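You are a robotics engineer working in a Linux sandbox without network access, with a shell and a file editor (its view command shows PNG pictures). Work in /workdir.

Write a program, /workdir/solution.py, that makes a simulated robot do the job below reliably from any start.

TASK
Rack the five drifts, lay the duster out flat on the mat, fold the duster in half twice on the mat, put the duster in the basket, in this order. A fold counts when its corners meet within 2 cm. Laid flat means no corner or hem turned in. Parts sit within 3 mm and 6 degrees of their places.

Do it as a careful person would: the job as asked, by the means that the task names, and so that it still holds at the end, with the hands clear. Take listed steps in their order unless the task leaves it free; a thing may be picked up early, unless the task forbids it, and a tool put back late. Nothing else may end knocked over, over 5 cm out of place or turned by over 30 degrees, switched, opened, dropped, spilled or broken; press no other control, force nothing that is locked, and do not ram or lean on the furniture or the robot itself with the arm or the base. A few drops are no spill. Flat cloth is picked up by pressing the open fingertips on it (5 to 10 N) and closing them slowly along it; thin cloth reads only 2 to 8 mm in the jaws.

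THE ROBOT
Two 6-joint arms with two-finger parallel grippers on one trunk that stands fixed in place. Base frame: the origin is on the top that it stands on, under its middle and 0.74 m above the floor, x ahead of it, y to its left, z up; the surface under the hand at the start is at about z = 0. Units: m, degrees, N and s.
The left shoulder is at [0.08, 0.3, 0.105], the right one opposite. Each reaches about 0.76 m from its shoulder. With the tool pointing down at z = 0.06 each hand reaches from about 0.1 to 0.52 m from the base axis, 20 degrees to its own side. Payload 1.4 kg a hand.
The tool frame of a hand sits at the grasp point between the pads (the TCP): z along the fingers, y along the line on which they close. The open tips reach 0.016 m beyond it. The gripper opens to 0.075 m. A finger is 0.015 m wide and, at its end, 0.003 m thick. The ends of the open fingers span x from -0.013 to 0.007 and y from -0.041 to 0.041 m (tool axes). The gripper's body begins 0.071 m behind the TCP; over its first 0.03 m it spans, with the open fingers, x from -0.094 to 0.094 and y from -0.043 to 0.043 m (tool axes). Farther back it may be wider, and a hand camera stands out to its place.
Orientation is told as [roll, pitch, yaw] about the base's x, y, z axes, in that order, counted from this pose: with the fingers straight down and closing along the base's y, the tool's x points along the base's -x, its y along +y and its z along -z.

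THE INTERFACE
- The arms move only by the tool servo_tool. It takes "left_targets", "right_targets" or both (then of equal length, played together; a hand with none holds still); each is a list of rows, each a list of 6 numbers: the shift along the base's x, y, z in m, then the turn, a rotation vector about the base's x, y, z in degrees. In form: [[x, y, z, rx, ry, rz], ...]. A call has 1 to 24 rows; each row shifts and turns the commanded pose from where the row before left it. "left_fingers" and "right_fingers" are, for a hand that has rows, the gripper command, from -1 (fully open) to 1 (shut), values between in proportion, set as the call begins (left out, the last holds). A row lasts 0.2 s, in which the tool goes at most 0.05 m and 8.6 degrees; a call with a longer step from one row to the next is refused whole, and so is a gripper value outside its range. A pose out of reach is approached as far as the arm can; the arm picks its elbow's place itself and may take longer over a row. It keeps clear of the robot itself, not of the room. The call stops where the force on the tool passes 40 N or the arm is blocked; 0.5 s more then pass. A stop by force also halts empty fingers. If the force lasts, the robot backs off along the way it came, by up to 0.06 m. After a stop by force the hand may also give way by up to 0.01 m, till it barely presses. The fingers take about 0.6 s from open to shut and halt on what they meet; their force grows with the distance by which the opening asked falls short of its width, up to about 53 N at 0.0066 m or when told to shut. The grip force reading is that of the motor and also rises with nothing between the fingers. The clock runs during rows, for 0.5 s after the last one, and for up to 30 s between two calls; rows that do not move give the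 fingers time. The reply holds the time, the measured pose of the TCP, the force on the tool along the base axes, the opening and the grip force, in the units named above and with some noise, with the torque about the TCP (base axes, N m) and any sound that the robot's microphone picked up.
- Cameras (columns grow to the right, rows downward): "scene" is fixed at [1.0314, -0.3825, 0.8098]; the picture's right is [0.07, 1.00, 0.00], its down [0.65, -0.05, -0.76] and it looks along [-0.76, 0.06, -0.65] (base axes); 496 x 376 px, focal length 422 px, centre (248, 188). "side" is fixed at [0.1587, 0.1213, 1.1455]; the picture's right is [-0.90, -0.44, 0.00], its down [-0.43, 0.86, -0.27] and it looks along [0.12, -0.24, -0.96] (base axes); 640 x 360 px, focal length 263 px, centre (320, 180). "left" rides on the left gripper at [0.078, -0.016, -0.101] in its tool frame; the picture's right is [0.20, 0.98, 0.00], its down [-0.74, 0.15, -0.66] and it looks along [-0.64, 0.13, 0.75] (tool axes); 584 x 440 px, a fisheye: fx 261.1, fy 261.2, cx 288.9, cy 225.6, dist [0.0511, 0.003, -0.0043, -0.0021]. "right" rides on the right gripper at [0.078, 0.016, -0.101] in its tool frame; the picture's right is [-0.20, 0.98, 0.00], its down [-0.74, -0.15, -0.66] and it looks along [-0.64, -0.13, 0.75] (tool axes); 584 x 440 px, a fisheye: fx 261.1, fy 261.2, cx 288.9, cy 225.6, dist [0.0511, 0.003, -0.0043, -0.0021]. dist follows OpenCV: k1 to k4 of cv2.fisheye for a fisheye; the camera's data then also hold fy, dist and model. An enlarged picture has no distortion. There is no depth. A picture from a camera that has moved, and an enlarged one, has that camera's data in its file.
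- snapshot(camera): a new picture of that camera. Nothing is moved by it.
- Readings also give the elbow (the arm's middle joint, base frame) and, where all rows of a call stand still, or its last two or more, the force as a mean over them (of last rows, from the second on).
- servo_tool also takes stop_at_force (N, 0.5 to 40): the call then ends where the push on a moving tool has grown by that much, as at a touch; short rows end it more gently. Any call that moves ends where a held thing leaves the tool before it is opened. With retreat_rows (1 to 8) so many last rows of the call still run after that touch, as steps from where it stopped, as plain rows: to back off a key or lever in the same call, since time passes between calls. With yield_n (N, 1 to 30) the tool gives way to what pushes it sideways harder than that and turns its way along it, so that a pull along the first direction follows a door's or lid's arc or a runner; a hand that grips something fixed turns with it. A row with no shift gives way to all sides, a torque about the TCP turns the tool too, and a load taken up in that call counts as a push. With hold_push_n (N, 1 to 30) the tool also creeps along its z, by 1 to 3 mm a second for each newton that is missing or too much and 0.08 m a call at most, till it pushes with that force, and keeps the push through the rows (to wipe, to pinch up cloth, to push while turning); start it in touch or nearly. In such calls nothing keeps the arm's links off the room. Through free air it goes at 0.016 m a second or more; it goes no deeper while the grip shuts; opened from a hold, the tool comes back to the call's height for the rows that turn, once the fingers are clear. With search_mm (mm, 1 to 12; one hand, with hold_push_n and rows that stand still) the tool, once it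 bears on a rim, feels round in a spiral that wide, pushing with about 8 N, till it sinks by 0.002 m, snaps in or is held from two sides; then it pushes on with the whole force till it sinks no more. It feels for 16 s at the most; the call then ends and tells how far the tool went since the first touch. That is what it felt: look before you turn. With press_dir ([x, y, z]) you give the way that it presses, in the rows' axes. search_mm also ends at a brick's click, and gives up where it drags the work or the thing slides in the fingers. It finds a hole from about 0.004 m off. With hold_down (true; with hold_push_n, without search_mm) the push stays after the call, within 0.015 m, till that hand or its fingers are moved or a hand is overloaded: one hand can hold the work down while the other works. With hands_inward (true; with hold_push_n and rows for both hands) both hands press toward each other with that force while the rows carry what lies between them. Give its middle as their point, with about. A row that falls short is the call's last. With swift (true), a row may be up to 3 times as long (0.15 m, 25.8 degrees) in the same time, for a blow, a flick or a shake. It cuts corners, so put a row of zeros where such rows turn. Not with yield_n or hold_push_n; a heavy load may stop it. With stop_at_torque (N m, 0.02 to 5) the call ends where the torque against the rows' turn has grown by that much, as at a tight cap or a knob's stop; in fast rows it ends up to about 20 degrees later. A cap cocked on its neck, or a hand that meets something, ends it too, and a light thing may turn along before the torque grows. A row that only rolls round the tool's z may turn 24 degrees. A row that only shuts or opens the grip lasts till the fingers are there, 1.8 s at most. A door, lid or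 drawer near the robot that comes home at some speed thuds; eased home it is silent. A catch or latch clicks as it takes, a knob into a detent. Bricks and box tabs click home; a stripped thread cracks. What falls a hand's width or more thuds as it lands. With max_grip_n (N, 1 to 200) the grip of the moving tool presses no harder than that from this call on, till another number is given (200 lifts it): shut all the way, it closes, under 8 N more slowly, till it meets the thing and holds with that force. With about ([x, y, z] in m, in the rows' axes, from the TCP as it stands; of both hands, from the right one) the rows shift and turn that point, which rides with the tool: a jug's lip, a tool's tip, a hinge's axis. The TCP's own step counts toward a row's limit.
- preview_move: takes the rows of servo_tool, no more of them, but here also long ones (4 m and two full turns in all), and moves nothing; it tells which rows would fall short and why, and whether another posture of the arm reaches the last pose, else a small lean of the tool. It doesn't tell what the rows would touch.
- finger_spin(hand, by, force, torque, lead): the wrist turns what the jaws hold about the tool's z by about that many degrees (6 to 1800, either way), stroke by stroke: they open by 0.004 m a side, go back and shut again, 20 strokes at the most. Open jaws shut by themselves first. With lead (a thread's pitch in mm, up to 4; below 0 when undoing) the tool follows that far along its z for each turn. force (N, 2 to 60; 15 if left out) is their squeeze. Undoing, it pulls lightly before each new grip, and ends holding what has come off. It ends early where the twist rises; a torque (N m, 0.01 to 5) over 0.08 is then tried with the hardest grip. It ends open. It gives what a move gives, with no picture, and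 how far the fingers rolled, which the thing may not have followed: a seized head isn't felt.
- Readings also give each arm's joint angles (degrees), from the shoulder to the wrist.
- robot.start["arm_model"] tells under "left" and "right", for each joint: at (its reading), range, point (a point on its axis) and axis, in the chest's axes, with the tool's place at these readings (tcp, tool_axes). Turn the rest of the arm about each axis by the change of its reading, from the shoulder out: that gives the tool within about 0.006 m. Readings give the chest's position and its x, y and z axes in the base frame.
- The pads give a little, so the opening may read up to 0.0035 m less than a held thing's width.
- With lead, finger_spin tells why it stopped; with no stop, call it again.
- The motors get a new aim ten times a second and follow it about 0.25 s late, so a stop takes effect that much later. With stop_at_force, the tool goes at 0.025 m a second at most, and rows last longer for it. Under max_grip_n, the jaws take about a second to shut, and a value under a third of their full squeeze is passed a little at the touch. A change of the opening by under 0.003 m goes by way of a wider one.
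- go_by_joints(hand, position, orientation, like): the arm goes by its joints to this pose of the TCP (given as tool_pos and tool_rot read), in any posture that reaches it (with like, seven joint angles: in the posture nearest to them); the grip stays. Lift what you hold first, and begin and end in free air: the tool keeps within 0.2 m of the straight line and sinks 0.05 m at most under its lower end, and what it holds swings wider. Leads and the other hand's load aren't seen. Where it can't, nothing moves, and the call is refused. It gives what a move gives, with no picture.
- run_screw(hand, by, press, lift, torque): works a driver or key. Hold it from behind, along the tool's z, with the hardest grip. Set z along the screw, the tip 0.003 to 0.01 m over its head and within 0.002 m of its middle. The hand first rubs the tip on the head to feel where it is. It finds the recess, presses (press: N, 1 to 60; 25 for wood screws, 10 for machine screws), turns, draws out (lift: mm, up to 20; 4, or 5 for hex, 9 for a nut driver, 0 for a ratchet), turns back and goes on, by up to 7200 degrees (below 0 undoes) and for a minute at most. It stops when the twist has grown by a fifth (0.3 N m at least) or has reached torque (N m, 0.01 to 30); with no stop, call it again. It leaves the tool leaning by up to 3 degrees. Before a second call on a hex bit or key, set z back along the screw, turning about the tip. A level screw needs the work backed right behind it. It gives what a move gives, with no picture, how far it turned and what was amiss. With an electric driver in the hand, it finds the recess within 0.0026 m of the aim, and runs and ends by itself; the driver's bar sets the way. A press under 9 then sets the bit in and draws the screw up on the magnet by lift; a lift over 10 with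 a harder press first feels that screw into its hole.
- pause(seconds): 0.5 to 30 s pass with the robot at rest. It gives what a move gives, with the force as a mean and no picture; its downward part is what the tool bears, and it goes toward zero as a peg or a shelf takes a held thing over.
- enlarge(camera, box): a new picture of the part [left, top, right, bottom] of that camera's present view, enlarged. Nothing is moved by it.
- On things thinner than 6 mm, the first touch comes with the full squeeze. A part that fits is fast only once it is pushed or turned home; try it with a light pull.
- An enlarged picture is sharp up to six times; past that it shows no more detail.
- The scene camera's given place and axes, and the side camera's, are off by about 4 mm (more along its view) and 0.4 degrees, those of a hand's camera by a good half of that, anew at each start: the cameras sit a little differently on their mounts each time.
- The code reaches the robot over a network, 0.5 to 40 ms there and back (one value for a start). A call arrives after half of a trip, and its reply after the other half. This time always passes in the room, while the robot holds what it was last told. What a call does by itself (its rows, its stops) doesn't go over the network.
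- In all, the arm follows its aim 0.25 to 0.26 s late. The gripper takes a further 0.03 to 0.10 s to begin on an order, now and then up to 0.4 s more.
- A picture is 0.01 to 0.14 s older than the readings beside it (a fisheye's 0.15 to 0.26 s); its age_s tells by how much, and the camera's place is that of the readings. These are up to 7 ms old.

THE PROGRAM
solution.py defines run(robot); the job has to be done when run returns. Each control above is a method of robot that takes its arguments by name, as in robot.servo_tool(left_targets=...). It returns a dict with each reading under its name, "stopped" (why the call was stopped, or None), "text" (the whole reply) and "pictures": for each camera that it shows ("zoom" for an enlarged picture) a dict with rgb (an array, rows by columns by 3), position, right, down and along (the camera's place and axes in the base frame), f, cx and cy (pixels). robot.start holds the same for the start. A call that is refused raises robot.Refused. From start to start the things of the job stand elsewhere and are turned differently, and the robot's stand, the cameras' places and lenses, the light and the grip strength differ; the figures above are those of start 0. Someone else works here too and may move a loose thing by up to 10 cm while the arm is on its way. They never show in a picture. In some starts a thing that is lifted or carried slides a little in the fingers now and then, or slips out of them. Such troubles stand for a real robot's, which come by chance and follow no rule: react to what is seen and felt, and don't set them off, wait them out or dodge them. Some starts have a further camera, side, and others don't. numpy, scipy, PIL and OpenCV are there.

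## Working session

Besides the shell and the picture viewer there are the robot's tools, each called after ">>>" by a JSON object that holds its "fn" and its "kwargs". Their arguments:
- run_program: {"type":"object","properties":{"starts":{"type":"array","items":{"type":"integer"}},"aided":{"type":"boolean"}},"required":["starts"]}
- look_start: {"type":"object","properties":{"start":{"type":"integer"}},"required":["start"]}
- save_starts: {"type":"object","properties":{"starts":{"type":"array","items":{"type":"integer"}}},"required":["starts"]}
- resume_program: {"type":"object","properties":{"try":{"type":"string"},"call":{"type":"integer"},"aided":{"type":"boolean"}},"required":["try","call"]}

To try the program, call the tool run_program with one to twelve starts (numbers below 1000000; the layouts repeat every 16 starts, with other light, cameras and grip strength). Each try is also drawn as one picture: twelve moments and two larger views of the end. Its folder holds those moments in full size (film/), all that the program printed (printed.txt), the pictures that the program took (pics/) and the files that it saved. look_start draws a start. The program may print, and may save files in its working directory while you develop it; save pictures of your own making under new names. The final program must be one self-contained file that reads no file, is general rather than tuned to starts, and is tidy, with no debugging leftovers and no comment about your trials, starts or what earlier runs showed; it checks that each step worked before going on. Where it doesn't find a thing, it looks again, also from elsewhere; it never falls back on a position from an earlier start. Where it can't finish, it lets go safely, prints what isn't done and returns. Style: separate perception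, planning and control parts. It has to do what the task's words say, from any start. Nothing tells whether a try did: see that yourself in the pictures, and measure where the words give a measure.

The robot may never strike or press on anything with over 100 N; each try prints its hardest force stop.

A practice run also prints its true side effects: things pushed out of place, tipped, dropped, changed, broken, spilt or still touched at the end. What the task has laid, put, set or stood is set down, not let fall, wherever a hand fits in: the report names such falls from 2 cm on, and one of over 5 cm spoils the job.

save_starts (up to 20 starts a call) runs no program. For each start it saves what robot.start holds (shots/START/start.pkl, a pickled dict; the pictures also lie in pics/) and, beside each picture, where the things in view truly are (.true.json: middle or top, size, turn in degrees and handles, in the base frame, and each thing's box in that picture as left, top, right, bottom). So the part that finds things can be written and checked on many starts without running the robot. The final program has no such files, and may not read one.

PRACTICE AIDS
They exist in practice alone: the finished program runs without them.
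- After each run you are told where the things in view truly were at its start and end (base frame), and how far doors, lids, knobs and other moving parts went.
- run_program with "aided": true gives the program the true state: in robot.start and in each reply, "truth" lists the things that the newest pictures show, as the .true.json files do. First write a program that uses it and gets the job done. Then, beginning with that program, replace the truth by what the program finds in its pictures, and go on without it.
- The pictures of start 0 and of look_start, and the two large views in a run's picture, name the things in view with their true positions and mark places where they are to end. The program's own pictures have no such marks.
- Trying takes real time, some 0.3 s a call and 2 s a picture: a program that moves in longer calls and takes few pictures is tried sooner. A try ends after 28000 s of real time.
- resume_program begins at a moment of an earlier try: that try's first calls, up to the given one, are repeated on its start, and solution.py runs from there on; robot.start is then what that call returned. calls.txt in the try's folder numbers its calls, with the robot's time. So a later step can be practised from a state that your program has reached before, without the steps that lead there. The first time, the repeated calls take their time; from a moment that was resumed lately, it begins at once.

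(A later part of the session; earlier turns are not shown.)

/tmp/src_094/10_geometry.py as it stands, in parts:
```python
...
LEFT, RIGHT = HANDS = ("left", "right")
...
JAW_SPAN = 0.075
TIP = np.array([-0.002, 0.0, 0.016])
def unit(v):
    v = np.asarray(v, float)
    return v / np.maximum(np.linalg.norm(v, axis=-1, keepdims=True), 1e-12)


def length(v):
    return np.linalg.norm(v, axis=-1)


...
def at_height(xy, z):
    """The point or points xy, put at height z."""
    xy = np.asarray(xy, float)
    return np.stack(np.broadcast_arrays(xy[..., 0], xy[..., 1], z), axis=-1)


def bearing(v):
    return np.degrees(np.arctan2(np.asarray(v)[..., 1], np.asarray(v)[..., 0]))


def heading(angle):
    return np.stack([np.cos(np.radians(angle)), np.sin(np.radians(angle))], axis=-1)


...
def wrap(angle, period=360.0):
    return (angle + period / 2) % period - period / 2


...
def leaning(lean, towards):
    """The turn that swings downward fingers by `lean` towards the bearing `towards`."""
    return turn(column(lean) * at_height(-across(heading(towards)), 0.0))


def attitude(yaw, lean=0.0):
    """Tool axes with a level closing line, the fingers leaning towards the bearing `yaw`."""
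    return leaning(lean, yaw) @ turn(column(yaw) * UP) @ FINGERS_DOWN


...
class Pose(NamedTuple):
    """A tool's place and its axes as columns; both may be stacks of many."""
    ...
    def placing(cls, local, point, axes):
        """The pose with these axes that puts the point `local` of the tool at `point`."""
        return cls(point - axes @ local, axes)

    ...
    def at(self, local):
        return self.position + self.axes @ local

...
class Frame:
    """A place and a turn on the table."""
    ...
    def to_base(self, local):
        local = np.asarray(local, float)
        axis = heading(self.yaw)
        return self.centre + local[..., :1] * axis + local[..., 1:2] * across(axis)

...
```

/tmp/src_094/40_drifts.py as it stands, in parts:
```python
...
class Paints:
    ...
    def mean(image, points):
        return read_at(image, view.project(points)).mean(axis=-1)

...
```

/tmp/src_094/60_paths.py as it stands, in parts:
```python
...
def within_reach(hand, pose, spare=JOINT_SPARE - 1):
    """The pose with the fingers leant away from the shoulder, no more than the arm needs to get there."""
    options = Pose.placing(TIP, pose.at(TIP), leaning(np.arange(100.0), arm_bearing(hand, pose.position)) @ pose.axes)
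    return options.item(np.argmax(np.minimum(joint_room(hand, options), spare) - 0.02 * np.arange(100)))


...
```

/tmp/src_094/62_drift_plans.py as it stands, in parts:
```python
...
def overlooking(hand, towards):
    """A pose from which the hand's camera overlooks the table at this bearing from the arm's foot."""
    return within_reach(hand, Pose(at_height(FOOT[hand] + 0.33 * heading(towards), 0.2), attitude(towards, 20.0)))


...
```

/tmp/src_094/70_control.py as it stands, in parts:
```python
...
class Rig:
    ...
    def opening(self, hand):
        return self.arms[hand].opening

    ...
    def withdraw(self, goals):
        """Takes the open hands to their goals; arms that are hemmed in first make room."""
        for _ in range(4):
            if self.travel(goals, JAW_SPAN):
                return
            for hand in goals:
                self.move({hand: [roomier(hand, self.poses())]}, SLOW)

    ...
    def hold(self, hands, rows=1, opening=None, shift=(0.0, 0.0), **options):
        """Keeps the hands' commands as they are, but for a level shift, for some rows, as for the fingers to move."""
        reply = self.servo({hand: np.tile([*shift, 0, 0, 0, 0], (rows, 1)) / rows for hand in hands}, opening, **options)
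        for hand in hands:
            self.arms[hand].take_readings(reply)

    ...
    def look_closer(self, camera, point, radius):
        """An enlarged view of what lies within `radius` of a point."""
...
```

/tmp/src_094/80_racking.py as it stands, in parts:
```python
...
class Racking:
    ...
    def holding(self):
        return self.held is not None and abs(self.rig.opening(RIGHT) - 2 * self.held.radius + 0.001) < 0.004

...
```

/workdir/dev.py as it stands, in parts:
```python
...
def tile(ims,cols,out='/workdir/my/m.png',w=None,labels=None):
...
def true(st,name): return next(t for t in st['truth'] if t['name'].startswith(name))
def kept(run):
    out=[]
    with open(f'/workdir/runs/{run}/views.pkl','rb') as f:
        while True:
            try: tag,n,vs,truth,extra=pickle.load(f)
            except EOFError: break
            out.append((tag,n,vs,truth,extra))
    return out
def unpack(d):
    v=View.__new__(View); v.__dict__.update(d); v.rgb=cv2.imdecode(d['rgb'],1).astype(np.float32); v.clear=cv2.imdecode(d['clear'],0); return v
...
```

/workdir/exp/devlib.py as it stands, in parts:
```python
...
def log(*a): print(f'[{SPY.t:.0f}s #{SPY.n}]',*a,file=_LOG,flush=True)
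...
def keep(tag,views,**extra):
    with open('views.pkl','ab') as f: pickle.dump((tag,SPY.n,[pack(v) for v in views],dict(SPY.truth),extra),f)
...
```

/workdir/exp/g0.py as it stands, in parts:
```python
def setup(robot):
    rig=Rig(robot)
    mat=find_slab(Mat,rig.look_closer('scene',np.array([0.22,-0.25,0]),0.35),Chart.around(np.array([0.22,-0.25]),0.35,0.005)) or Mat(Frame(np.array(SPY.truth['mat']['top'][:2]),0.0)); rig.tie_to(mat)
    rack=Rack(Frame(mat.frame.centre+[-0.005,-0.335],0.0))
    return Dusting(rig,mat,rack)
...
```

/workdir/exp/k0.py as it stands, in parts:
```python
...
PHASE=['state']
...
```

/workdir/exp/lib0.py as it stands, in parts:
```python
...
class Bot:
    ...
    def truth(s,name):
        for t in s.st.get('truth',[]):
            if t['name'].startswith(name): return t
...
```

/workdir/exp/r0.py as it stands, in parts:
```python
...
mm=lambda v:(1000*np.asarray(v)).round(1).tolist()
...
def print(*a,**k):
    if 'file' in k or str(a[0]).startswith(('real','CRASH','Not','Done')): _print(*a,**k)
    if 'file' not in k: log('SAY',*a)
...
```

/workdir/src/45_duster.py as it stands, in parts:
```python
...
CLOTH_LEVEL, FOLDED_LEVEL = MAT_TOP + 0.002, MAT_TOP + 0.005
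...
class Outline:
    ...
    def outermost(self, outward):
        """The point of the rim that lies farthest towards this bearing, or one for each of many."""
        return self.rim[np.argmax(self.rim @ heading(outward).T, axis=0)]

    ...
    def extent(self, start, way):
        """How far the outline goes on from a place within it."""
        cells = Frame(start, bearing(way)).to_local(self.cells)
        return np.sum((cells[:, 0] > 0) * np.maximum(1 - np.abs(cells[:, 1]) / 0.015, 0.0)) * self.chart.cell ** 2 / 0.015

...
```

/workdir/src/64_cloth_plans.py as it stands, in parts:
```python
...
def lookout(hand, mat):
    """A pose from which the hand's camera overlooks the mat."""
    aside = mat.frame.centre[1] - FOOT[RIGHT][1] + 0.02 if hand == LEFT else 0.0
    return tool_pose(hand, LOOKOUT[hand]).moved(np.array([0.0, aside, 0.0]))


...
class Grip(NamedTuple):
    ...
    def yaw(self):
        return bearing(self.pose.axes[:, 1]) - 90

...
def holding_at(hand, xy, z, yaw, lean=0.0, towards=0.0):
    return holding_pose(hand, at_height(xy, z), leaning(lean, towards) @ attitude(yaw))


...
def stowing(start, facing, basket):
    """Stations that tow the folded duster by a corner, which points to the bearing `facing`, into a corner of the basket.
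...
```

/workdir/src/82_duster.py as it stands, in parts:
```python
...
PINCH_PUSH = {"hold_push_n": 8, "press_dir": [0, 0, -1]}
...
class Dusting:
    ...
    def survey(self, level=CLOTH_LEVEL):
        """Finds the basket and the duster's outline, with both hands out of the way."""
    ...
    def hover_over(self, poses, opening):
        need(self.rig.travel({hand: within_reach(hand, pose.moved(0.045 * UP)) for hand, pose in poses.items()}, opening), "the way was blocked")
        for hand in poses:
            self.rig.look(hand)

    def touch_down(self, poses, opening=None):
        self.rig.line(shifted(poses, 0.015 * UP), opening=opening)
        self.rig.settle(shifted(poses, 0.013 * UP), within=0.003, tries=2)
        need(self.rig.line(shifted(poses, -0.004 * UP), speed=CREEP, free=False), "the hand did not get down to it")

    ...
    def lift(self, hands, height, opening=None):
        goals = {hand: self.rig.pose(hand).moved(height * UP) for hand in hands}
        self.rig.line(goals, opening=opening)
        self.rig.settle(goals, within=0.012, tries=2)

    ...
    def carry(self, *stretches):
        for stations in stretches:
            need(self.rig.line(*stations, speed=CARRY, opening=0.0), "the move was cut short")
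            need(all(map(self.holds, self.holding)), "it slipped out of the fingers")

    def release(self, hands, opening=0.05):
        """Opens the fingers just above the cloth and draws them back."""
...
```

```bash
cd /workdir; cat dev.py; ls runs/114*; tail -40 runs/114_start122/log.txt | cut -c1-260
```

```text
"""offline helpers"""
import glob,pickle,sys,json,time
for _f in sorted(glob.glob('/workdir/src/*.py')): exec(compile(open(_f).read(),_f,'exec'))
np.set_printoptions(suppress=True,linewidth=200,precision=4)
def shots(run):
    out=[]
    with open(f'/workdir/runs/{run}/shots.pkl','rb') as f:
        while True:
            try: tag,cam,pic,st=pickle.load(f)
            except EOFError: break
            pic['rgb']=cv2.imdecode(pic['rgb'],1); out.append((tag,cam,pic,st))
    return out
def pose_of(st,h): return Pose(np.array(st[h+'_tool_pos']),Rotation.from_euler('xyz',st[h+'_tool_rot'],degrees=True).as_matrix()@FINGERS_DOWN)
def view_of(pic,st):
    v=View(pic)
    for h in HANDS: v.hide(arm_parts(h,pose_of(st,h),st[h+"_grip_width"],False))
    return v
def tile(ims,cols,out='/workdir/my/m.png',w=None,labels=None):
    ims=[np.ascontiguousarray(np.clip(i,0,255).astype(np.uint8)) for i in ims]
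    ims=[np.dstack([i]*3) if i.ndim==2 else i for i in ims]
    if w: ims=[cv2.resize(i,(w,i.shape[0]*w//i.shape[1]),interpolation=cv2.INTER_AREA) for i in ims]
    if labels:
        for i,l in zip(ims,labels): cv2.putText(i,str(l),(2,11),0,0.4,(0,0,0),2); cv2.putText(i,str(l),(2,11),0,0.4,(255,255,255),1)
    H=max(i.shape[0] for i in ims);W=max(i.shape[1] for i in ims)
    ims=[np.pad(i,((0,H-i.shape[0]),(0,W-i.shape[1]),(0,0))) for i in ims]
    while len(ims)%cols: ims.append(ims[0]*0)
    cv2.imwrite(out,np.vstack([np.hstack(ims[i:i+cols]) for i in range(0,len(ims),cols)])[:,:,::-1])
def true(st,name): return next(t for t in st['truth'] if t['name'].startswith(name))
def kept(run):
    out=[]
    with open(f'/workdir/runs/{run}/views.pkl','rb') as f:
        while True:
            try: tag,n,vs,truth,extra=pickle.load(f)
            except EOFError: break
            out.append((tag,n,vs,truth,extra))
    return out
def unpack(d):
    v=View.__new__(View); v.__dict__.update(d); v.rgb=cv2.imdecode(d['rgb'],1).astype(np.float32); v.clear=cv2.imdecode(d['clear'],0); return v
def top(v,chart,z=0.004):
    rgb,sh=v.look_up(at_height(chart.places(),z)); return rgb*(0.45+0.55*sh[...,None])
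def states(run,which=(0,),w=230,tag_='state',cell=0.0015):
    ims=[];lab=[]
    for tag,n,vs,truth,ex in kept(run):
        if tag!=tag_: continue
        c=ex['mat']['centre']; ch=Chart(c-[0.17,0.27],c+[0.28,0.3],cell)
        for k in which:
            im=np.ascontiguousarray(top(unpack(vs[k]),ch))
            for i,p in enumerate(truth.get('duster',{}).get('own_corners',[])): cv2.putText(im,str(i),tuple((ch.pixel(p)+[-6,6]).astype(int).tolist()),0,0.6,(0,160,255),2)
            ims.append(im); lab.append(f'{run[9:]} #{n} {truth.get("duster",{}).get("lies_open","")}')
    return ims,lab
def pic(path):
    d=json.load(open(path[:-4]+'.json')); d['rgb']=cv2.imread(path)[:,:,::-1]; return View(d)
NAMES=['red','purple','blue','green','orange']
def rack_of(ex): return Rack(Frame(**ex['rack']))
def true_drifts(tr,rack):
    r0=np.array(tr['mat']['top'][:2])+[-0.005,-0.335]
    return [(Drift(i,at_height(rack.frame.to_base(np.array(tr[n+' bearing drift']['centre'][:2])-r0),tr[n+' bearing drift']['centre'][2]),UP),tr[n+' bearing drift']['tilt']) for i,n in enumerate(NAMES)]
def raws(run,k=0,tag_='state'):
    R=[(unpack(vs[k]).rgb,f'{run[9:]} #{n} {tr.get("duster",{}).get("lies_open","")}') for tag,n,vs,tr,ex in kept(run) if tag==tag_ and len(vs)>k]
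    return [r[0] for r in R],[r[1] for r in R]
def state(run,n0):
    for tag,n,vs,tr,ex in kept(run):
        if n==n0 and tag=='state':
            mat=Mat(Frame(**ex['mat'])); views=[unpack(v) for v in vs]
            return find_duster(views,mat,rack_of(ex)),mat,views,tr
def replay(move,mat,verbose=True):
    now={h:lookout(h,mat) for h in HANDS}; now.update({h:g.pose.moved(0.03*UP) for h,g in move.grips.items()})
    for stations in move.stretches:
        paths={h:straight(h,now[h],*(s[h] for s in stations),count=2+6//len(stations)) for h in stations[0]}
        paths=steered(paths,now)
        for i in range(len(paths[RIGHT])):
            now={**now,**{h:p[i] for h,p in paths.items()}}
            if verbose: print(' '.join(f'{h[0]} {now[h].at(TIP).round(2)} {joint_angles(h,now[h]).round().astype(int)} b{gap_to_body(h,now[h]):.3f}' for h in paths),f'gap {gap_between_arms(now):.3f}')
        if verbose: print()
def story(run):
    """top views of the states, labelled with the move that led to each"""
    import re
    ev=[(int(m[1]),(m[3] or 's')[0]+('!' if m[4]=='False' else '')) for m in re.finditer(r'#(\d+)\] (MOVED (\w+) (\w+)|STROKED)',open(f'/workdir/runs/{run}/log.txt').read())]
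    ims,lab=states(run); out=[]
    for l in lab:
        n=int(l.split('#')[1].split()[0]); b=[k for m,k in ev if m<n]; out.append(l+' '+(b[-1].upper() if b else ''))
    return ims,out
def film(run,cols=4,w=420,k=0):
    R=[(unpack(vs[min(k,len(vs)-1)]).rgb,f'{run[9:]} #{n} {tag}') for tag,n,vs,tr,ex in kept(run)]
    tile([r[0] for r in R],cols,w=w,labels=[r[1] for r in R])
def cached():
    for run,n,chart,bits,shape,ex,tr,b in pickle.load(open('/tmp/states.pkl','rb')):
        mask=np.unpackbits(bits)[:shape[0]*shape[1]].reshape(shape).astype(bool)
        yield run,n,Outline(chart,mask,[],CLOTH_LEVEL),Mat(Frame(**ex['mat'])),tr,Basket(Frame(np.array(b['centre'][:2]),b['yaw']))
def worst(move,mat):
    now={h:lookout(h,mat) for h in HANDS}; now.update({h:g.pose.moved(0.03*UP) for h,g in move.grips.items()}); out=[]
    for stations in move.stretches:
        paths=steered({h:straight(h,now[h],*(s[h] for s in stations),count=2+6//len(stations)) for h in stations[0]},now)
        c=timed({h:joint_angles(h,Pose.stacked([now[h]]+p)) for h,p in paths.items()},0.14); P={h:tool_pose(h,a) for h,a in c.items()}
        out.append((min(gap_to_body(h,p).min() for h,p in P.items()),min(joint_room(h,p).min() for h,p in P.items()),gap_between_arms({**now,**P}).min()))
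        now={**now,**{h:p[-1] for h,p in paths.items()}}
    return np.array(out)
def stories(run,starts,low=0.0,per=12,cols=6,w=260,skip=0):
    I=[];L=[]
    for s in starts:
        ims,lab=story(f'{run}_start{s}')
        sel=[(i,l[:-1]+'b' if l[-1]=='S' else l) for k,(i,l) in enumerate(zip(ims,lab)) if (float(l.split()[2])>low or l[-1] in 'DE') and not (k+1<len(lab) and lab[k+1].split()[-1]==l.split()[-1] and l.split()[-1] in 'EH' and float(lab[k+1].split()[2])>0.5)][skip:skip+per]
        pad=-len(sel)%cols
        I+=[i for i,l in sel]+[sel[0][0]*0]*pad; L+=[l for i,l in sel]+['']*pad
    tile(I,cols,w=w,labels=L)
def moves(run):
    """(kind, n of state before, n of last state before the next pinch move, open before, open after)"""
    import re
    txt=open(f'/workdir/runs/{run}/log.txt').read()
    mv=[(int(m[1]),m[2]) for m in re.finditer(r'#(\d+)\] MOVED (\w+)',txt)]
    st=[(n,tr.get('duster',{}).get('lies_open')) for tag,n,vs,tr,ex in kept(run) if tag=='state']
    out=[]
    for (n,k),(n2,_) in zip(mv,mv[1:]+[(1e9,'')]):
        b=[s for s in st if s[0]<=n][-1]; a=[s for s in st if n<s[0]<=n2]
        if a: out.append((k,b,a))
    return out
def tops(run,ns,cell=0.0016):
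    out={}
    for tag,n,vs,truth,ex in kept(run):
        if tag=='state' and n in ns:
            c=flat_place(Mat(Frame(**ex['mat']))); ch=Chart(c-[0.19,0.24],c+[0.21,0.24],cell); im=np.ascontiguousarray(top(unpack(vs[0]),ch))
            for i,p in enumerate(truth.get('duster',{}).get('own_corners',[])): cv2.putText(im,str(i),tuple((ch.pixel(np.minimum(p[:2],0.47))+[-6,6]).astype(int).tolist()),0,0.6,(0,160,255),2)
            out[n]=(im,f'{run[9:]} #{n} {truth.get("duster",{}).get("lies_open","")}')
    return [out[n] for n in ns]
def runs(k): return sorted(r.split('/')[-1] for r in glob.glob(f'/workdir/runs/{k}_*'))
calls.txt
film
film.png
log.txt
pics
printed.txt
solution.py
views.pkl
[520s #44]   OVER [1.0, -5.4] crease 3.1 [[5, -10, 4], [1, -8, 9], [0, -7, 10], [6, -13, 11]] max 9 xy 8
[520s #44]   QUART True 6 [162.0, 162.0] 0.252 [[2, -1, 4], [-2, 2, 9], [-3, 3, 10], [3, -4, 11]] max 9 xy 8
[525s #47] PATTED before [[2, -1, 4], [-2, 2, 8], [-3, 3, 10], [3, -4, 11]] max 9 xy 8
[533s #52]   press {'right': ([375.4, -141.1, 7.6], 8.6, 0.1)}
[541s #59] STATE TRUE [[0.401, -0.136, 0.011], [0.395, -0.13, 0.009], [0.396, -0.131, 0.008], [0.4, -0.133, 0.004]] 0.27 0.028
[541s #59]   area 0.27 [162.0, 162.0] 01:9 02:8 03:8 12:2 13:8 23:6 open 0.27
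[541s #61]   QUART True 4 [162.0, 162.0] 0.269 [[2, -1, 4], [-2, 2, 8], [-3, 3, 9], [3, -4, 11]] max 9 xy 8
[541s #61] PHASE stow 01:9 02:8 03:8 12:2 13:8 23:6 open 0.27
[556s #68]   down {'right': ([252.0, -264.5, 5.1], -3.1)}
[558s #69]   press {'right': ([252.2, -264.3, 5.4], 7.8, -3.1)}
[564s #73]   shut {'right': (0.0029, 36.0)}
[564s #74] SCOOPED [[10, 0, 4], [-4, 5, 10], [3, 3, 10], [-10, -7, 15]] max 24 xy 21
[579s #83] PATTED before [[11, 13, 5], [-16, 7, 5], [3, -16, 5], [3, -5, 16]] max 30 xy 30
[588s #90]   press {'right': ([335.8, 60.9, 10.3], 7.3, 0.1)}
[596s #98] BASKET [[19, 18, 5], [-7, 11, 5], [-2, -17, 5], [-10, -11, 11]] max 41 xy 41
[598s #100]   QUART False 57 [150.5, 177.8] 0.188 [[19, 18, 5], [-7, 11, 5], [-2, -17, 5], [-10, -11, 11]] max 41 xy 41
[598s #101]   QUART False 71 [126.0, 210.2] 0.192 [[19, 18, 5], [-7, 11, 5], [-2, -17, 5], [-10, -11, 11]] max 41 xy 41
[598s #103] Traceback (most recent call last):
  File "solution.py", line 2267, in run
    try: main(Spy(robot))
         ~~~~^^^^^^^^^^^^
  File "solution.py", line 2400, in main
    D.stow(D.fold_again(D.fold(D.survey())))
    ~~~~~~^^^^^^^^^^^^^^^^^^^^^^^^^^^^^^^^^^
  File "solution.py", line 2280, in g
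    r=old(s,*a,**k); f(s,r,*a,**k); return r
  File "solution.py", line 2329, in g
    f(s,*a,**k); return old(s,*a,**k)
                        ~~~^^^^^^^^^^
  File "solution.py", line 2205, in stow
    need(any(is_quartered(outline, bearing(tail)) and self.basket.beyond(outline.rim).max() < 0.005 for outline in outlines),
    ~~~~^^^^^^^^^^^^^^^^^^^^^^^^^^^^^^^^^^^^^^^^^^^^^^^^^^^^^^^^^^^^^^^^^^^^^^^^^^^^^^^^^^^^^^^^^^^^^^^^^^^^^^^^^^^^^^^^^^^^^
         "it does not lie folded in the basket")
         ^^^^^^^^^^^^^^^^^^^^^^^^^^^^^^^^^^^^^^^
  File "solution.py", line 1787, in need
    raise Mishap(trouble)
<run_path>.Mishap: it does not lie folded in the basket

[598s #103] SAY CRASH Mishap('it does not lie folded in the basket') [('g', 2280), ('g', 2329), ('stow', 2205), ('need', 1787)]
[598s #103] SAY real 214 cpu 12
```

```bash
cd /workdir; python3 - <<'F'
from dev import *
R=[]
for run in ['114_start122','091_start102','090_start102']:
  for tag,n,vs,tr,ex in kept(run):
    if (tag=='tip' and 'pose' not in ex) or tag=='basket':
        R.append((unpack(vs[0]).rgb,f'{run} #{n} {tag}'))
tile([r[0] for r in R],4,w=400,labels=[r[1] for r in R])
F
```

```text
(no output)
```

View /workdir/my/m.png

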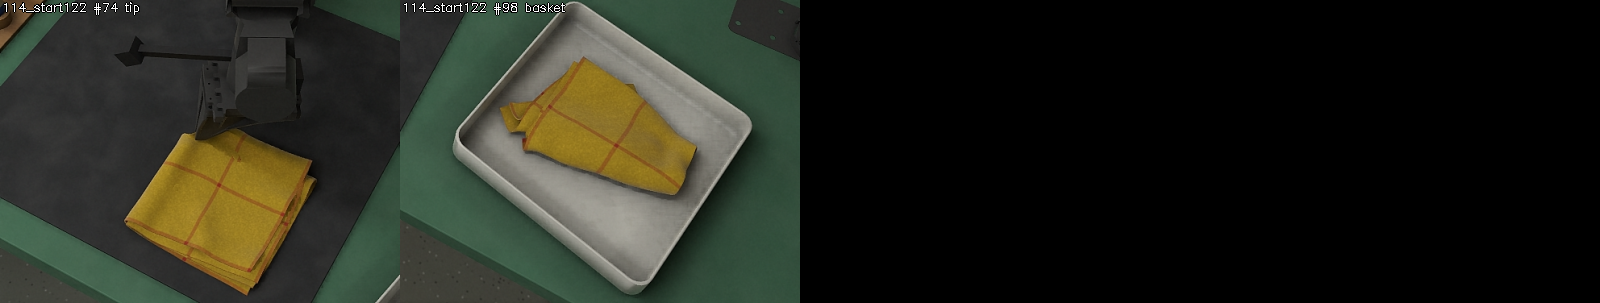

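```bash
cd /workdir; python3 - <<'F'
import json,glob
for s in range(16):
    f=sorted(glob.glob(f'shots/{s}/pics/*scene*.true.json') or glob.glob(f'shots/{s}/*scene*.true.json'))[0]
    T=json.load(open(f)); T=T if isinstance(T,list) else T.get('things',T)
    d={t['name']:t for t in T}
    b=d.get('basket'); print(s,d['mat'].get('top'),b and (b['centre'],b.get('yaw'),b.get('size')), [ (k,v.get('centre',v.get('top'))[:2]) for k,v in d.items() if 'drift' not in k and k not in('mat','basket','duster')])
F
grep -n "class Basket" -A22 src/30_mat.py; grep -n "def holding_pose" -A16 src/60_paths.py; grep -n "def within_reach" -A14 src/60_paths.py;  grep -n "def attitude" -A8 src/*.py; grep -n "def leaning" -A5 src/*.py
```

```text
0 [0.22, -0.3, 0.003] ([0.241, 0.1, 0.02], 77.0, [0.23, 0.23, 0.04]) [('cloth basket', [0.241, 0.1]), ('clipboard', [-0.105, -0.72])]
1 [0.22, -0.3, 0.003] ([0.254, 0.107, 0.02], 85.0, [0.23, 0.23, 0.04]) [('cloth basket', [0.254, 0.107])]
2 [0.22, -0.3, 0.003] ([0.294, 0.088, 0.02], 102.0, [0.23, 0.23, 0.04]) [('cloth basket', [0.294, 0.088]), ('clipboard', [-0.105, -0.72])]
3 [0.22, -0.3, 0.003] ([0.209, 0.075, 0.02], 82.0, [0.23, 0.23, 0.04]) [('cloth basket', [0.209, 0.075])]
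4 [0.22, -0.3, 0.003] ([0.266, 0.083, 0.02], 102.0, [0.23, 0.23, 0.04]) [('cloth basket', [0.266, 0.083]), ('clipboard', [-0.105, -0.72])]
5 [0.22, -0.3, 0.003] ([0.271, 0.073, 0.02], 88.0, [0.23, 0.23, 0.04]) [('cloth basket', [0.271, 0.073])]
6 [0.22, -0.2, 0.003] ([0.261, 0.221, 0.02], 83.0, [0.23, 0.23, 0.04]) [('cloth basket', [0.261, 0.221]), ('clipboard', [-0.105, -0.62])]
7 [0.22, -0.3, 0.003] ([0.292, 0.094, 0.02], 69.0, [0.23, 0.23, 0.04]) [('cloth basket', [0.292, 0.094]), ('clipboard', [-0.105, -0.72])]
8 [0.22, -0.3, 0.003] ([0.259, 0.119, 0.02], 99.0, [0.23, 0.23, 0.04]) [('cloth basket', [0.259, 0.119]), ('clipboard', [-0.105, -0.72])]
9 [0.22, -0.3, 0.003] ([0.21, 0.082, 0.02], 98.0, [0.23, 0.23, 0.04]) [('cloth basket', [0.21, 0.082]), ('clipboard', [-0.105, -0.72])]
10 [0.22, -0.3, 0.003] ([0.304, 0.116, 0.02], 77.0, [0.23, 0.23, 0.04]) [('cloth basket', [0.304, 0.116]), ('clipboard', [-0.105, -0.72])]
11 [0.22, -0.3, 0.003] ([0.289, 0.095, 0.02], 95.0, [0.23, 0.23, 0.04]) [('cloth basket', [0.289, 0.095]), ('clipboard', [-0.105, -0.72])]
12 [0.22, -0.2, 0.003] ([0.308, 0.207, 0.02], 91.0, [0.23, 0.23, 0.04]) [('cloth basket', [0.308, 0.207]), ('clipboard', [-0.105, -0.62])]
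13 [0.22, -0.3, 0.003] ([0.285, 0.118, 0.02], 52.0, [0.23, 0.23, 0.04]) [('cloth basket', [0.285, 0.118])]
14 [0.22, -0.2, 0.003] ([0.302, 0.218, 0.02], 92.0, [0.23, 0.23, 0.04]) [('cloth basket', [0.302, 0.218]), ('clipboard', [-0.105, -0.62])]
15 [0.22, -0.2, 0.003] ([0.25, 0.217, 0.02], 89.0, [0.23, 0.23, 0.04]) [('cloth basket', [0.25, 0.217]), ('clipboard', [-0.105, -0.62])]
77:class Basket(Slab):
78-    size, top = np.array([0.23, 0.23]), 0.04
79-    has_colour = staticmethod(is_white)
80-
81-
82-class Rack(Slab):
83-    """A wooden plate with a tube for each drift."""
84-    size, top, period = np.array([0.136, 0.156]), 0.0078, 360
85-    has_colour = staticmethod(is_wood)
86-    SOCKETS = np.array([[0.012, -0.048], [0.012, 0.0], [0.012, 0.048], [-0.04, -0.028], [-0.04, 0.028]])
87-    BORES = DRIFT_WIDTHS / 2 + 0.0003
88-    BORE_TOP, LIP, WALL = 0.024, 0.026, 0.005
89-
90-    def __init__(self, frame):
91-        super().__init__(frame)
92-        self.filled = np.zeros(len(self.SOCKETS), bool)
93-
94-    def socket(self, index):
95-        return self.frame.to_base(self.SOCKETS[index])
96-
97-    def edge_marks(self, view, search):
98-        marks = super().edge_marks(view, search)
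99-        if search > FINE_SEARCH or self.filled.all():
28:def holding_pose(hand, tip, axes):
29-    """The pose that puts the fingertips at `tip`, as near to the given axes as the arm can take it."""
30-    lean, towards, twist = box_points(range(0, 90, 6), range(0, 360, 30), range(-90, 91, 15)).T
31-    options = Pose.placing(TIP, tip, leaning(lean, towards + arm_bearing(hand, tip)) @ turn(column(twist) * UP) @ axes)
32-    return options.item(np.argmin(30 * hardship(hand, options) + lean + 1.2 * np.abs(twist)))
33-
34-
35-def within_reach(hand, pose, spare=JOINT_SPARE - 1):
36-    """The pose with the fingers leant away from the shoulder, no more than the arm needs to get there."""
37-    options = Pose.placing(TIP, pose.at(TIP), leaning(np.arange(100.0), arm_bearing(hand, pose.position)) @ pose.axes)
38-    return options.item(np.argmax(np.minimum(joint_room(hand, options), spare) - 0.02 * np.arange(100)))
39-
40-
41-def roomier(hand, poses):
42-    """A pose, a short turn of the joints away and no lower, in which the arm has more room."""
43-    angles = joint_angles(hand, poses[hand]) + np.random.default_rng(0).uniform(-12, 12, (300, 6))
44-    options = tool_pose(hand, np.clip(angles, JOINT_LOW + JOINT_SPARE, JOINT_HIGH - JOINT_SPARE))
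35:def within_reach(hand, pose, spare=JOINT_SPARE - 1):
36-    """The pose with the fingers leant away from the shoulder, no more than the arm needs to get there."""
37-    options = Pose.placing(TIP, pose.at(TIP), leaning(np.arange(100.0), arm_bearing(hand, pose.position)) @ pose.axes)
38-    return options.item(np.argmax(np.minimum(joint_room(hand, options), spare) - 0.02 * np.arange(100)))
39-
40-
41-def roomier(hand, poses):
42-    """A pose, a short turn of the joints away and no lower, in which the arm has more room."""
43-    angles = joint_angles(hand, poses[hand]) + np.random.default_rng(0).uniform(-12, 12, (300, 6))
44-    options = tool_pose(hand, np.clip(angles, JOINT_LOW + JOINT_SPARE, JOINT_HIGH - JOINT_SPARE))
45-    room = np.minimum(gap_to_body(hand, options), gap_between_arms({**poses, hand: options}))
46-    return options.item(np.argmax(room + 3 * np.minimum(options.at(TIP)[:, 2] - poses[hand].at(TIP)[2] - 0.01, 0.0)))
47-
48-
49-def stooping(hand, pose, angle):
src/10_geometry.py:95:def attitude(yaw, lean=0.0):
src/10_geometry.py-96-    """Tool axes with a level closing line, the fingers leaning towards the bearing `yaw`."""
src/10_geometry.py-97-    return leaning(lean, yaw) @ turn(column(yaw) * UP) @ FINGERS_DOWN
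src/10_geometry.py-98-
src/10_geometry.py-99-
src/10_geometry.py-100-def arm_bearing(hand, point):
src/10_geometry.py-101-    return bearing(np.asarray(point)[..., :2] - FOOT[hand])
src/10_geometry.py-102-
src/10_geometry.py-103-
src/10_geometry.py:90:def leaning(lean, towards):
src/10_geometry.py-91-    """The turn that swings downward fingers by `lean` towards the bearing `towards`."""
src/10_geometry.py-92-    return turn(column(lean) * at_height(-across(heading(towards)), 0.0))
src/10_geometry.py-93-
src/10_geometry.py-94-
src/10_geometry.py-95-def attitude(yaw, lean=0.0):
```

```bash
cd /workdir; cat src/60_paths.py | sed -n 1,140p | cut -c1-170
```

```text
# ======================================================================================
# Planning: paths
# ======================================================================================

JOINT_SPARE = 7.0
BODY_SPARE, ARM_SPARE, AXIS_SPARE = 0.032, 0.038, 0.07
SWING_POSES = 12


def hardship(hand, poses):
    """Zero for poses that the arm takes with room to spare; grows with what is missing."""
    return (np.maximum(JOINT_SPARE - joint_room(hand, poses), 0.0)
            + 400 * np.maximum(BODY_SPARE - gap_to_body(hand, poses), 0.0)
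            + 200 * np.maximum(AXIS_SPARE - length(poses.at(WRIST_IN_TOOL)[..., :2] - FOOT[hand]), 0.0))


def crowding(poses):
    """Zero where the two arms, at these poses, have room between them; grows with what is missing."""
    return 400 * np.maximum(ARM_SPARE - gap_between_arms(poses), 0.0)


def shifted(poses, shift):
    return {hand: pose.moved(shift) for hand, pose in poses.items()}


def holding_pose(hand, tip, axes):
    """The pose that puts the fingertips at `tip`, as near to the given axes as the arm can take it."""
    lean, towards, twist = box_points(range(0, 90, 6), range(0, 360, 30), range(-90, 91, 15)).T
    options = Pose.placing(TIP, tip, leaning(lean, towards + arm_bearing(hand, tip)) @ turn(column(twist) * UP) @ axes)
    return options.item(np.argmin(30 * hardship(hand, options) + lean + 1.2 * np.abs(twist)))


def within_reach(hand, pose, spare=JOINT_SPARE - 1):
    """The pose with the fingers leant away from the shoulder, no more than the arm needs to get there."""
    options = Pose.placing(TIP, pose.at(TIP), leaning(np.arange(100.0), arm_bearing(hand, pose.position)) @ pose.axes)
    return options.item(np.argmax(np.minimum(joint_room(hand, options), spare) - 0.02 * np.arange(100)))


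def roomier(hand, poses):
    """A pose, a short turn of the joints away and no lower, in which the arm has more room."""
    angles = joint_angles(hand, poses[hand]) + np.random.default_rng(0).uniform(-12, 12, (300, 6))
    options = tool_pose(hand, np.clip(angles, JOINT_LOW + JOINT_SPARE, JOINT_HIGH - JOINT_SPARE))
    room = np.minimum(gap_to_body(hand, options), gap_between_arms({**poses, hand: options}))
    return options.item(np.argmax(room + 3 * np.minimum(options.at(TIP)[:, 2] - poses[hand].at(TIP)[2] - 0.01, 0.0)))


def stooping(hand, pose, angle):
    """The pose with the whole arm turned down about its shoulder."""
    return tool_pose(hand, joint_angles(hand, pose) + angle * np.eye(6)[1])


def straight(hand, *poses, count=8):
    """Poses along the straight lines from the first pose through the others."""
    return [within_reach(hand, start.changed(share * start.step_to(end)))
            for start, end in zip(poses, poses[1:]) for share in np.arange(1, count + 1) / count]


def steered(paths, resting):
    """The paths with the tools turned about their fingertips, smoothly and no more than is needed for room.

    A hand without a path stays at its pose in `resting`.
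    """
    stacks = {hand: Pose.stacked(path) for hand, path in paths.items()}
    count = len(next(iter(paths.values())))

    def turned(x):
        return {hand: Pose.placing(TIP, stack.at(TIP), turn(turns) @ stack.axes)
                for (hand, stack), turns in zip(stacks.items(), x.reshape(count, -1, 3).swapaxes(0, 1))}

    def misfit(x):
        poses, turns = {**resting, **turned(x)}, x.reshape(count, -1)
        lacks = np.stack([crowding(poses), *(hardship(hand, poses[hand]) for hand in paths)], axis=1)
        return np.hstack([15 * lacks, 0.5 * turns, 2 * np.diff(turns, axis=0, prepend=0)]).ravel()

    x = np.zeros(3 * count * len(paths))
    if misfit(x).max() > 10:
        links = np.kron(np.eye(count) + np.eye(count, k=-1), np.ones((1 + 7 * len(paths), 3 * len(paths))))
        x = least_squares(misfit, x, jac_sparsity=links, x_scale=20.0, ftol=1e-3, max_nfev=25).x
    return {hand: [stack.item(i) for i in range(count)] for hand, stack in turned(x).items()}


def swing(hand, start, end, other):
    """Poses along a curve of the joints from start to end that keeps clear of the body and the other arm.

    `other` is the pose of the other hand. The fingertips stay as high as at the lower end.
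    """
    first, last = joint_angles(hand, start), joint_angles(hand, end)
    floor = min(start.at(TIP)[2], end.at(TIP)[2]) - 0.005
    share = column(np.linspace(0, 1, SWING_POSES + 1)[1:-1])
    bows = np.random.default_rng(0).normal(size=(200, 1, 6)) * np.linspace(0, 50, 200)[:, None, None]
    for tried in (bows[:1], bows):
        courses = first + share * (last - first) + 4 * share * (1 - share) * tried
        poses = tool_pose(hand, np.clip(courses, JOINT_LOW + JOINT_SPARE, JOINT_HIGH - JOINT_SPARE))
        room = np.min([gap_to_body(hand, poses) - BODY_SPARE, poses.at(TIP)[..., 2] - floor,
                       gap_between_arms({hand: poses, OTHER[hand]: other}) - ARM_SPARE], axis=0)
        missing = np.maximum(-room, 0.0).sum(axis=1)
        if missing[0] < 0.005:
            break
    best = np.argmin(3000 * missing + length(tried[:, 0]))
    return [poses.item((best, i)) for i in range(len(share))] + [end]


def swings(starts, goals):
    """Moves, each a path for one hand or both, that take the hands from `starts` to `goals` without meeting."""
    plans = []
    for order in itertools.permutations(goals):
        poses, paths, room = dict(starts), {}, ARM_SPARE
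        for hand in order:
            paths[hand] = swing(hand, starts[hand], goals[hand], poses[OTHER[hand]])
            room = min(room, gap_between_arms({**poses, hand: Pose.stacked(paths[hand])}).min())
            poses[hand] = goals[hand]
        if len(paths) == 1 or gap_between_arms({hand: Pose.stacked(paths[hand]) for hand in HANDS}).min() > ARM_SPARE:
            return [paths]
        plans.append((room, [{hand: paths[hand]} for hand in order]))
    return max(plans, key=lambda plan: plan[0])[1]


def timed(courses, speed):
    """For each hand's course of joint angles, the angles after each row of a move that starts and ends gently."""
    def resampled(course, shares):
        return np.stack([np.interp(shares, np.linspace(0, 1, len(course)), joint) for joint in course.T], axis=1)

    shares = np.linspace(0, 1, 200)
    times = []
    for hand, course in courses.items():
        angles = resampled(course, shares)
        steps = tool_pose(hand, angles[:-1]).step_to(tool_pose(hand, angles[1:]))
        times += [length(steps[:, :3]) / speed, length(steps[:, 3:]) / 40.0, np.abs(np.diff(angles, axis=0)).max(axis=1) / 60.0]
    clock = np.append(0.0, np.cumsum(np.max(times, axis=0) + 1e-6))
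    for count in itertools.count(2):
        pace = np.minimum(np.minimum(np.arange(1, count + 1) / 2, np.arange(count, 0, -1) ** 1.5 / 8), 1.0)
        if 0.2 * pace.sum() >= clock[-1]:
            moments = np.interp(np.cumsum(pace) / pace.sum() * clock[-1], clock, shares)
            return {hand: resampled(course, moments) for hand, course in courses.items()}
```

```bash
cd /workdir; cat > exp/s3.py <<'F'
VAR=dict()
REF=[None]
def rel(tag=''):
    c=np.array(SPY.truth['duster']['own_corners'])
    if REF[0] is None: REF[0]=(c[:,2].argsort(),c.mean(axis=0)[:2])
    c=c[REF[0][0]]; m=c.mean(axis=0)[:2]
    log(tag,'mean',mm(m-REF[0][1]),(1000*(c-at_height(m,0.0))).round().astype(int).tolist(),'max',round(1000*max(length(a-b) for a in c for b in c)),SPY.truth['duster']['lies_open'])
def sweep(D,edge,d,yaw,opening=0.055,depth=0.043,push=8,tilt=5,steps=1,rows=6,share=1.0,pre=0.0):
    rig=D.rig; P=dict(PINCH_PUSH,hold_push_n=push)
    pose=within_reach(RIGHT,Pose.placing(TIP,at_height(edge+(depth-opening/2)*d,CLOTH_LEVEL),leaning(tilt,bearing(d))@attitude(yaw)))
    D.hover_over({RIGHT:pose},JAW_SPAN)
    D.touch_down({RIGHT:pose},opening); rig.hold([RIGHT],rows=5,**P)
    def tl(pic=True):
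        v=rig.look_closer('scene',rig.pose(RIGHT).at(TIP),0.1)
        if pic: keep('z',[v])
        i=(rig.pose(RIGHT).at(TIP)[:2]-edge)@d; w=rig.opening(RIGHT)
        rel(f"tilt {np.degrees(np.arcsin(rig.pose(RIGHT).axes[:2,2]@d)):.1f} out {1000*(i-w/2):.0f} in {1000*(i+w/2):.0f} z {1000*rig.pose(RIGHT).at(TIP)[2]:.1f} w {1000*w:.1f}")
    tl()
    if pre: rig.hold([RIGHT],rows=2,shift=pre*d,**P); tl(False)
    for k in range(1,steps+1):
        rig.hold([RIGHT],rows=rows,opening=opening*(1-k/steps),shift=share*d*opening/2/steps,**P); tl(k in(steps//2,steps))
    D.holding.add(RIGHT); D.lift([RIGHT],0.025,opening=0.0); tl()
def main(robot):
    log(VAR)
    D=setup(robot); rig=D.rig; o=D.survey(FOLDED_LEVEL); PHASE[0]='x'; rel('start')
    def Z(tag='',p=None): keep('z',[rig.look_closer('scene',rig.pose(RIGHT).at(TIP)*[1,1,0.5] if p is None else at_height(p,0.01),0.17)]); rel(tag)
    if VAR.get('at')=='O':
        corner=o.outermost(225); d=unit(o.middle-corner)
        sweep(D,corner,d,bearing(d)+90,**VAR.get('k',{}))
        if VAR.get('tow'):
            rig.withdraw({LEFT: overlooking(LEFT, 45)})
            st=stowing(rig.pose(RIGHT).at(TIP)[:2],bearing(-d),D.basket)
            for i in range(0,12,3): D.carry(st[i:i+3]); Z()
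            D.release([RIGHT],0.025); rig.withdraw({RIGHT:lookout(RIGHT,D.mat)}); Z('end',D.basket.frame.centre)
    else:
        d=heading(90+o.yaw()); edge=o.middle-o.extent(o.middle,-d)*d; yaw=VAR.get('yaw',0)+o.yaw()
        sweep(D,edge,d,yaw,**VAR.get('k',{})); c=rig.pose(RIGHT).at(TIP)[:2]
        rig.withdraw({LEFT: overlooking(LEFT, 45)})
        for xy,z,t in VAR.get('first',[]): D.carry([{RIGHT:holding_at(RIGHT,c+xy,z,yaw+t)}]); Z()
        B=Frame(D.basket.frame.centre,VAR.get('dir',0)+wrap(D.basket.frame.yaw,90))
        for xy,z,t,*l in VAR.get('then',[]): D.carry([{RIGHT:holding_at(RIGHT,B.to_base(xy),z,B.yaw+t,*l)}]); Z()
        if VAR.get('then'): D.release([RIGHT],0.025); rig.withdraw({RIGHT:lookout(RIGHT,D.mat)}); Z('end',D.basket.frame.centre)
F
./var s3 "at='O',k=dict(steps=1)"
```

```text
(no output)
```

>>> {"fn": "resume_program", "kwargs": {"try": "114_start122", "call": 475, "aided": true}}

```text
start 122: the program ran to its end; ended at 573 s after 28 calls; force stops 0; side effects: duster is still touched; picture: runs/115_start122/film.png
truly, at the start (base frame, m): red bearing drift middle [0.448, -0.59, 0.025], turned -13.0 degrees; purple bearing drift middle [0.331, -0.599, 0.025], turned 35.0 degrees; blue bearing drift middle [0.282, -0.725, 0.025], turned -172.0 degrees; green bearing drift middle [0.322, -0.54, 0.025], turned 99.0 degrees; orange bearing drift middle [0.421, -0.654, 0.025], turned 47.0 degrees; duster middle [0.21, -0.313, 0.023], its own corners [[0.149, -0.327, 0.005], [0.118, -0.255, 0.009], [0.226, -0.354, 0.048], [0.298, -0.379, 0.004]], 23% lying open; mat top [0.22, -0.3, 0.003], turned 90.0 degrees; cloth basket top [0.304, 0.116, 0.004], turned 77.0 degrees; basket middle [0.304, 0.116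, 0.02], turned 77.0 degrees; clipboard middle [-0.105, -0.72, 0.009], turned 176.0 degrees
truly, at the end (base frame, m): red bearing drift middle [0.227, -0.683, 0.033], turned -37.0 degrees; purple bearing drift middle [0.227, -0.635, 0.033], turned 20.0 degrees; blue bearing drift middle [0.227, -0.587, 0.033], turned -172.0 degrees; green bearing drift middle [0.175, -0.663, 0.033], turned 35.0 degrees; orange bearing drift middle [0.175, -0.607, 0.033], turned 17.0 degrees; duster middle [0.322, -0.208, 0.01], its own corners [[0.388, -0.14, 0.012], [0.388, -0.13, 0.009], [0.396, -0.132, 0.01], [0.4, -0.134, 0.004]], 26% lying open; mat top [0.22, -0.3, 0.003], turned 90.0 degrees; cloth basket top [0.304, 0.116, 0.004], turned 77.0 degrees; basket middle [0.304, 0.116, 0.02], turned 77.0 degrees
real 45 cpu 3
```

```bash
cd /workdir; ./var s3 "at='O',k=dict(steps=6,rows=1),tow=1"
```

```text
(no output)
```

>>> {"fn": "resume_program", "kwargs": {"try": "114_start122", "call": 475, "aided": true}}

```text
start 122: the program ran to its end; ended at 580 s after 35 calls; force stops 1, the hardest at 46 N; side effects: none; picture: runs/116_start122/film.png
truly, at the start (base frame, m): red bearing drift middle [0.448, -0.59, 0.025], turned -13.0 degrees; purple bearing drift middle [0.331, -0.599, 0.025], turned 35.0 degrees; blue bearing drift middle [0.282, -0.725, 0.025], turned -172.0 degrees; green bearing drift middle [0.322, -0.54, 0.025], turned 99.0 degrees; orange bearing drift middle [0.421, -0.654, 0.025], turned 47.0 degrees; duster middle [0.21, -0.313, 0.023], its own corners [[0.149, -0.327, 0.005], [0.118, -0.255, 0.009], [0.226, -0.354, 0.048], [0.298, -0.379, 0.004]], 23% lying open; mat top [0.22, -0.3, 0.003], turned 90.0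 degrees; cloth basket top [0.304, 0.116, 0.004], turned 77.0 degrees; basket middle [0.304, 0.116, 0.02], turned 77.0 degrees; clipboard middle [-0.105, -0.72, 0.009], turned 176.0 degrees
truly, at the end (base frame, m): red bearing drift middle [0.227, -0.683, 0.033], turned -37.0 degrees; purple bearing drift middle [0.227, -0.635, 0.033], turned 20.0 degrees; blue bearing drift middle [0.227, -0.587, 0.033], turned -172.0 degrees; green bearing drift middle [0.175, -0.663, 0.033], turned 35.0 degrees; orange bearing drift middle [0.175, -0.607, 0.033], turned 17.0 degrees; duster middle [0.323, -0.209, 0.007], its own corners [[0.395, -0.145, 0.012], [0.393, -0.131, 0.01], [0.396, -0.131, 0.009], [0.401, -0.134, 0.004]], 27% lying open; mat top [0.22, -0.3, 0.003], turned 90.0 degrees; cloth basket top [0.304, 0.116, 0.004], turned 77.0 degrees; basket middle [0.304, 0.116, 0.02], turned 77.0 degrees
CRASH Mishap('it slipped out of the fingers') [('run', 2267), ('main', 2429), ('carry', 2049), ('need', 1787)]
real 48 cpu 4
```

```bash
cd /workdir; ./shown 2 4 400
```

```text
115_start122
[542s #2] {'at': 'O', 'k': {'steps': 1}}
[543s #10] start mean [0.0, 0.0] [[2, -1, 4], [-2, 2, 8], [-3, 3, 9], [3, -4, 11]] max 9 0.27
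[554s #12]   txt: right hand out of reach, approached as far as the arm can: row 17 (row 17: the arm would meet the robot's body; short by 0.016 m and 1.0 degrees) [38.5,
[554s #13]   txt: right hand out of reach, approached as far as the arm can: row 1 (row 1: the arm would meet the robot's body; short by 0.003 m and 0.0 degrees) [38.5, -
[560s #17]   txt: right hand out of reach, approached as far as the arm can: row 1 (row 1: the arm would meet the robot's body; short by 0.006 m and 1.0 degrees) [38.5, -
[560s #18]   txt: right hand out of reach, approached as far as the arm can: row 1 (row 1: the arm would meet the robot's body; short by 0.006 m and 2.0 degrees) [38.5, -
[566s #22] tilt 5.7 out -5 in 50 z 10.4 w 55.0 mean [0.0, 0.0] [[2, -1, 4], [-2, 2, 8], [-3, 3, 9], [3, -4, 11]] max 9 0.27
[568s #24] tilt 3.2 out 30 in 33 z 7.2 w 2.5 mean [-4.7, -2.0] [[7, 2, 4], [2, 4, 10], [-4, 4, 11], [-4, -8, 13]] max 17 0.27
[573s #28] tilt 3.2 out 30 in 33 z 31.6 w 2.5 mean [-5.0, -1.5] [[7, 0, 4], [3, 2, 10], [-5, 4, 9], [-5, -6, 12]] max 16 0.26
116_start122
[542s #2] {'at': 'O', 'k': {'steps': 6, 'rows': 1}, 'tow': 1}
[543s #10] start mean [0.0, 0.0] [[2, -1, 4], [-2, 2, 8], [-3, 3, 9], [3, -4, 11]] max 9 0.27
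[560s #16]   STOPPED: stopped in row 4 (right hand): the force on the tool passed its limit at 46 N (the readings are from after the stop); the commanded pose is now the 
[564s #19] tilt 3.5 out -21 in 34 z 8.6 w 55.2 mean [0.0, -0.3] [[2, 0, 4], [-2, 2, 8], [-3, 3, 10], [3, -4, 11]] max 9 0.27
[565s #21] tilt 3.1 out -17 in 29 z 7.3 w 46.5 mean [-0.5, -1.3] [[3, 1, 4], [-2, 3, 9], [-3, 4, 10], [2, -7, 12]] max 12 0.27
[566s #23] tilt 2.6 out -12 in 25 z 6.6 w 37.0 mean [-1.0, -2.0] [[3, 2, 4], [-1, 4, 9], [-2, 5, 10], [0, -9, 12]] max 14 0.27
[568s #25] tilt 3.2 out 1 in 29 z 6.5 w 27.8 mean [-1.2, -2.5] [[3, 2, 4], [-1, 4, 9], [-2, 4, 10], [-1, -10, 12]] max 15 0.27
[568s #27] tilt 3.6 out 11 in 29 z 6.6 w 17.9 mean [-1.0, -2.3] [[3, 2, 4], [-1, 4, 9], [-2, 4, 10], [0, -9, 12]] max 14 0.27
[570s #29] tilt 3.4 out 19 in 28 z 7.0 w 8.2 mean [-1.3, -2.3] [[3, 2, 4], [-1, 4, 9], [-3, 4, 10], [0, -9, 12]] max 14 0.27
[571s #31] tilt 3.0 out 25 in 25 z 7.4 w 0.0 mean [-2.0, -3.0] [[5, 2, 4], [0, 5, 9], [-3, 5, 10], [-2, -10, 12]] max 16 0.26
[572s #33] tilt 3.2 out 33 in 33 z 38.3 w 0.0 mean [-1.8, -2.8] [[5, 1, 4], [0, 4, 9], [-3, 4, 10], [-1, -10, 12]] max 15 0.27
[580s #35] Traceback (most recent call last):
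  File "solution.py", line 2267, in run
    try: main(Spy(robot))
         ~~~~^^^^^^^^^^^^
  File "solution.py", line 2429, in main
    for i in range(0,12,3): D.carry(st[i:i+3]); Z()
                            ~~~~~~~^^^^^^^^^^^
  File "solution.py", line 2049, in carry
    need(all(map(self.holds, self.holding)), "it slipped out of the fingers")
    ~~~~^^^^^^^^^^^^^^^^^^^^^^^^^^^^^^^^^^^^^^^^^^^^^^^^^^^^^^^^^^^^^^^^^^^^^
  File "solution.py", line 1787, in need
    raise Mishap(trouble)
<run_path>.Mishap: it slipped out of the fingers

[580s #35] SAY CRASH Mishap('it slipped out of the fingers') [('run', 2267), ('main', 2429), ('carry', 2049), ('need', 1787)]
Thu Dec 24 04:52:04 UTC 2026
```

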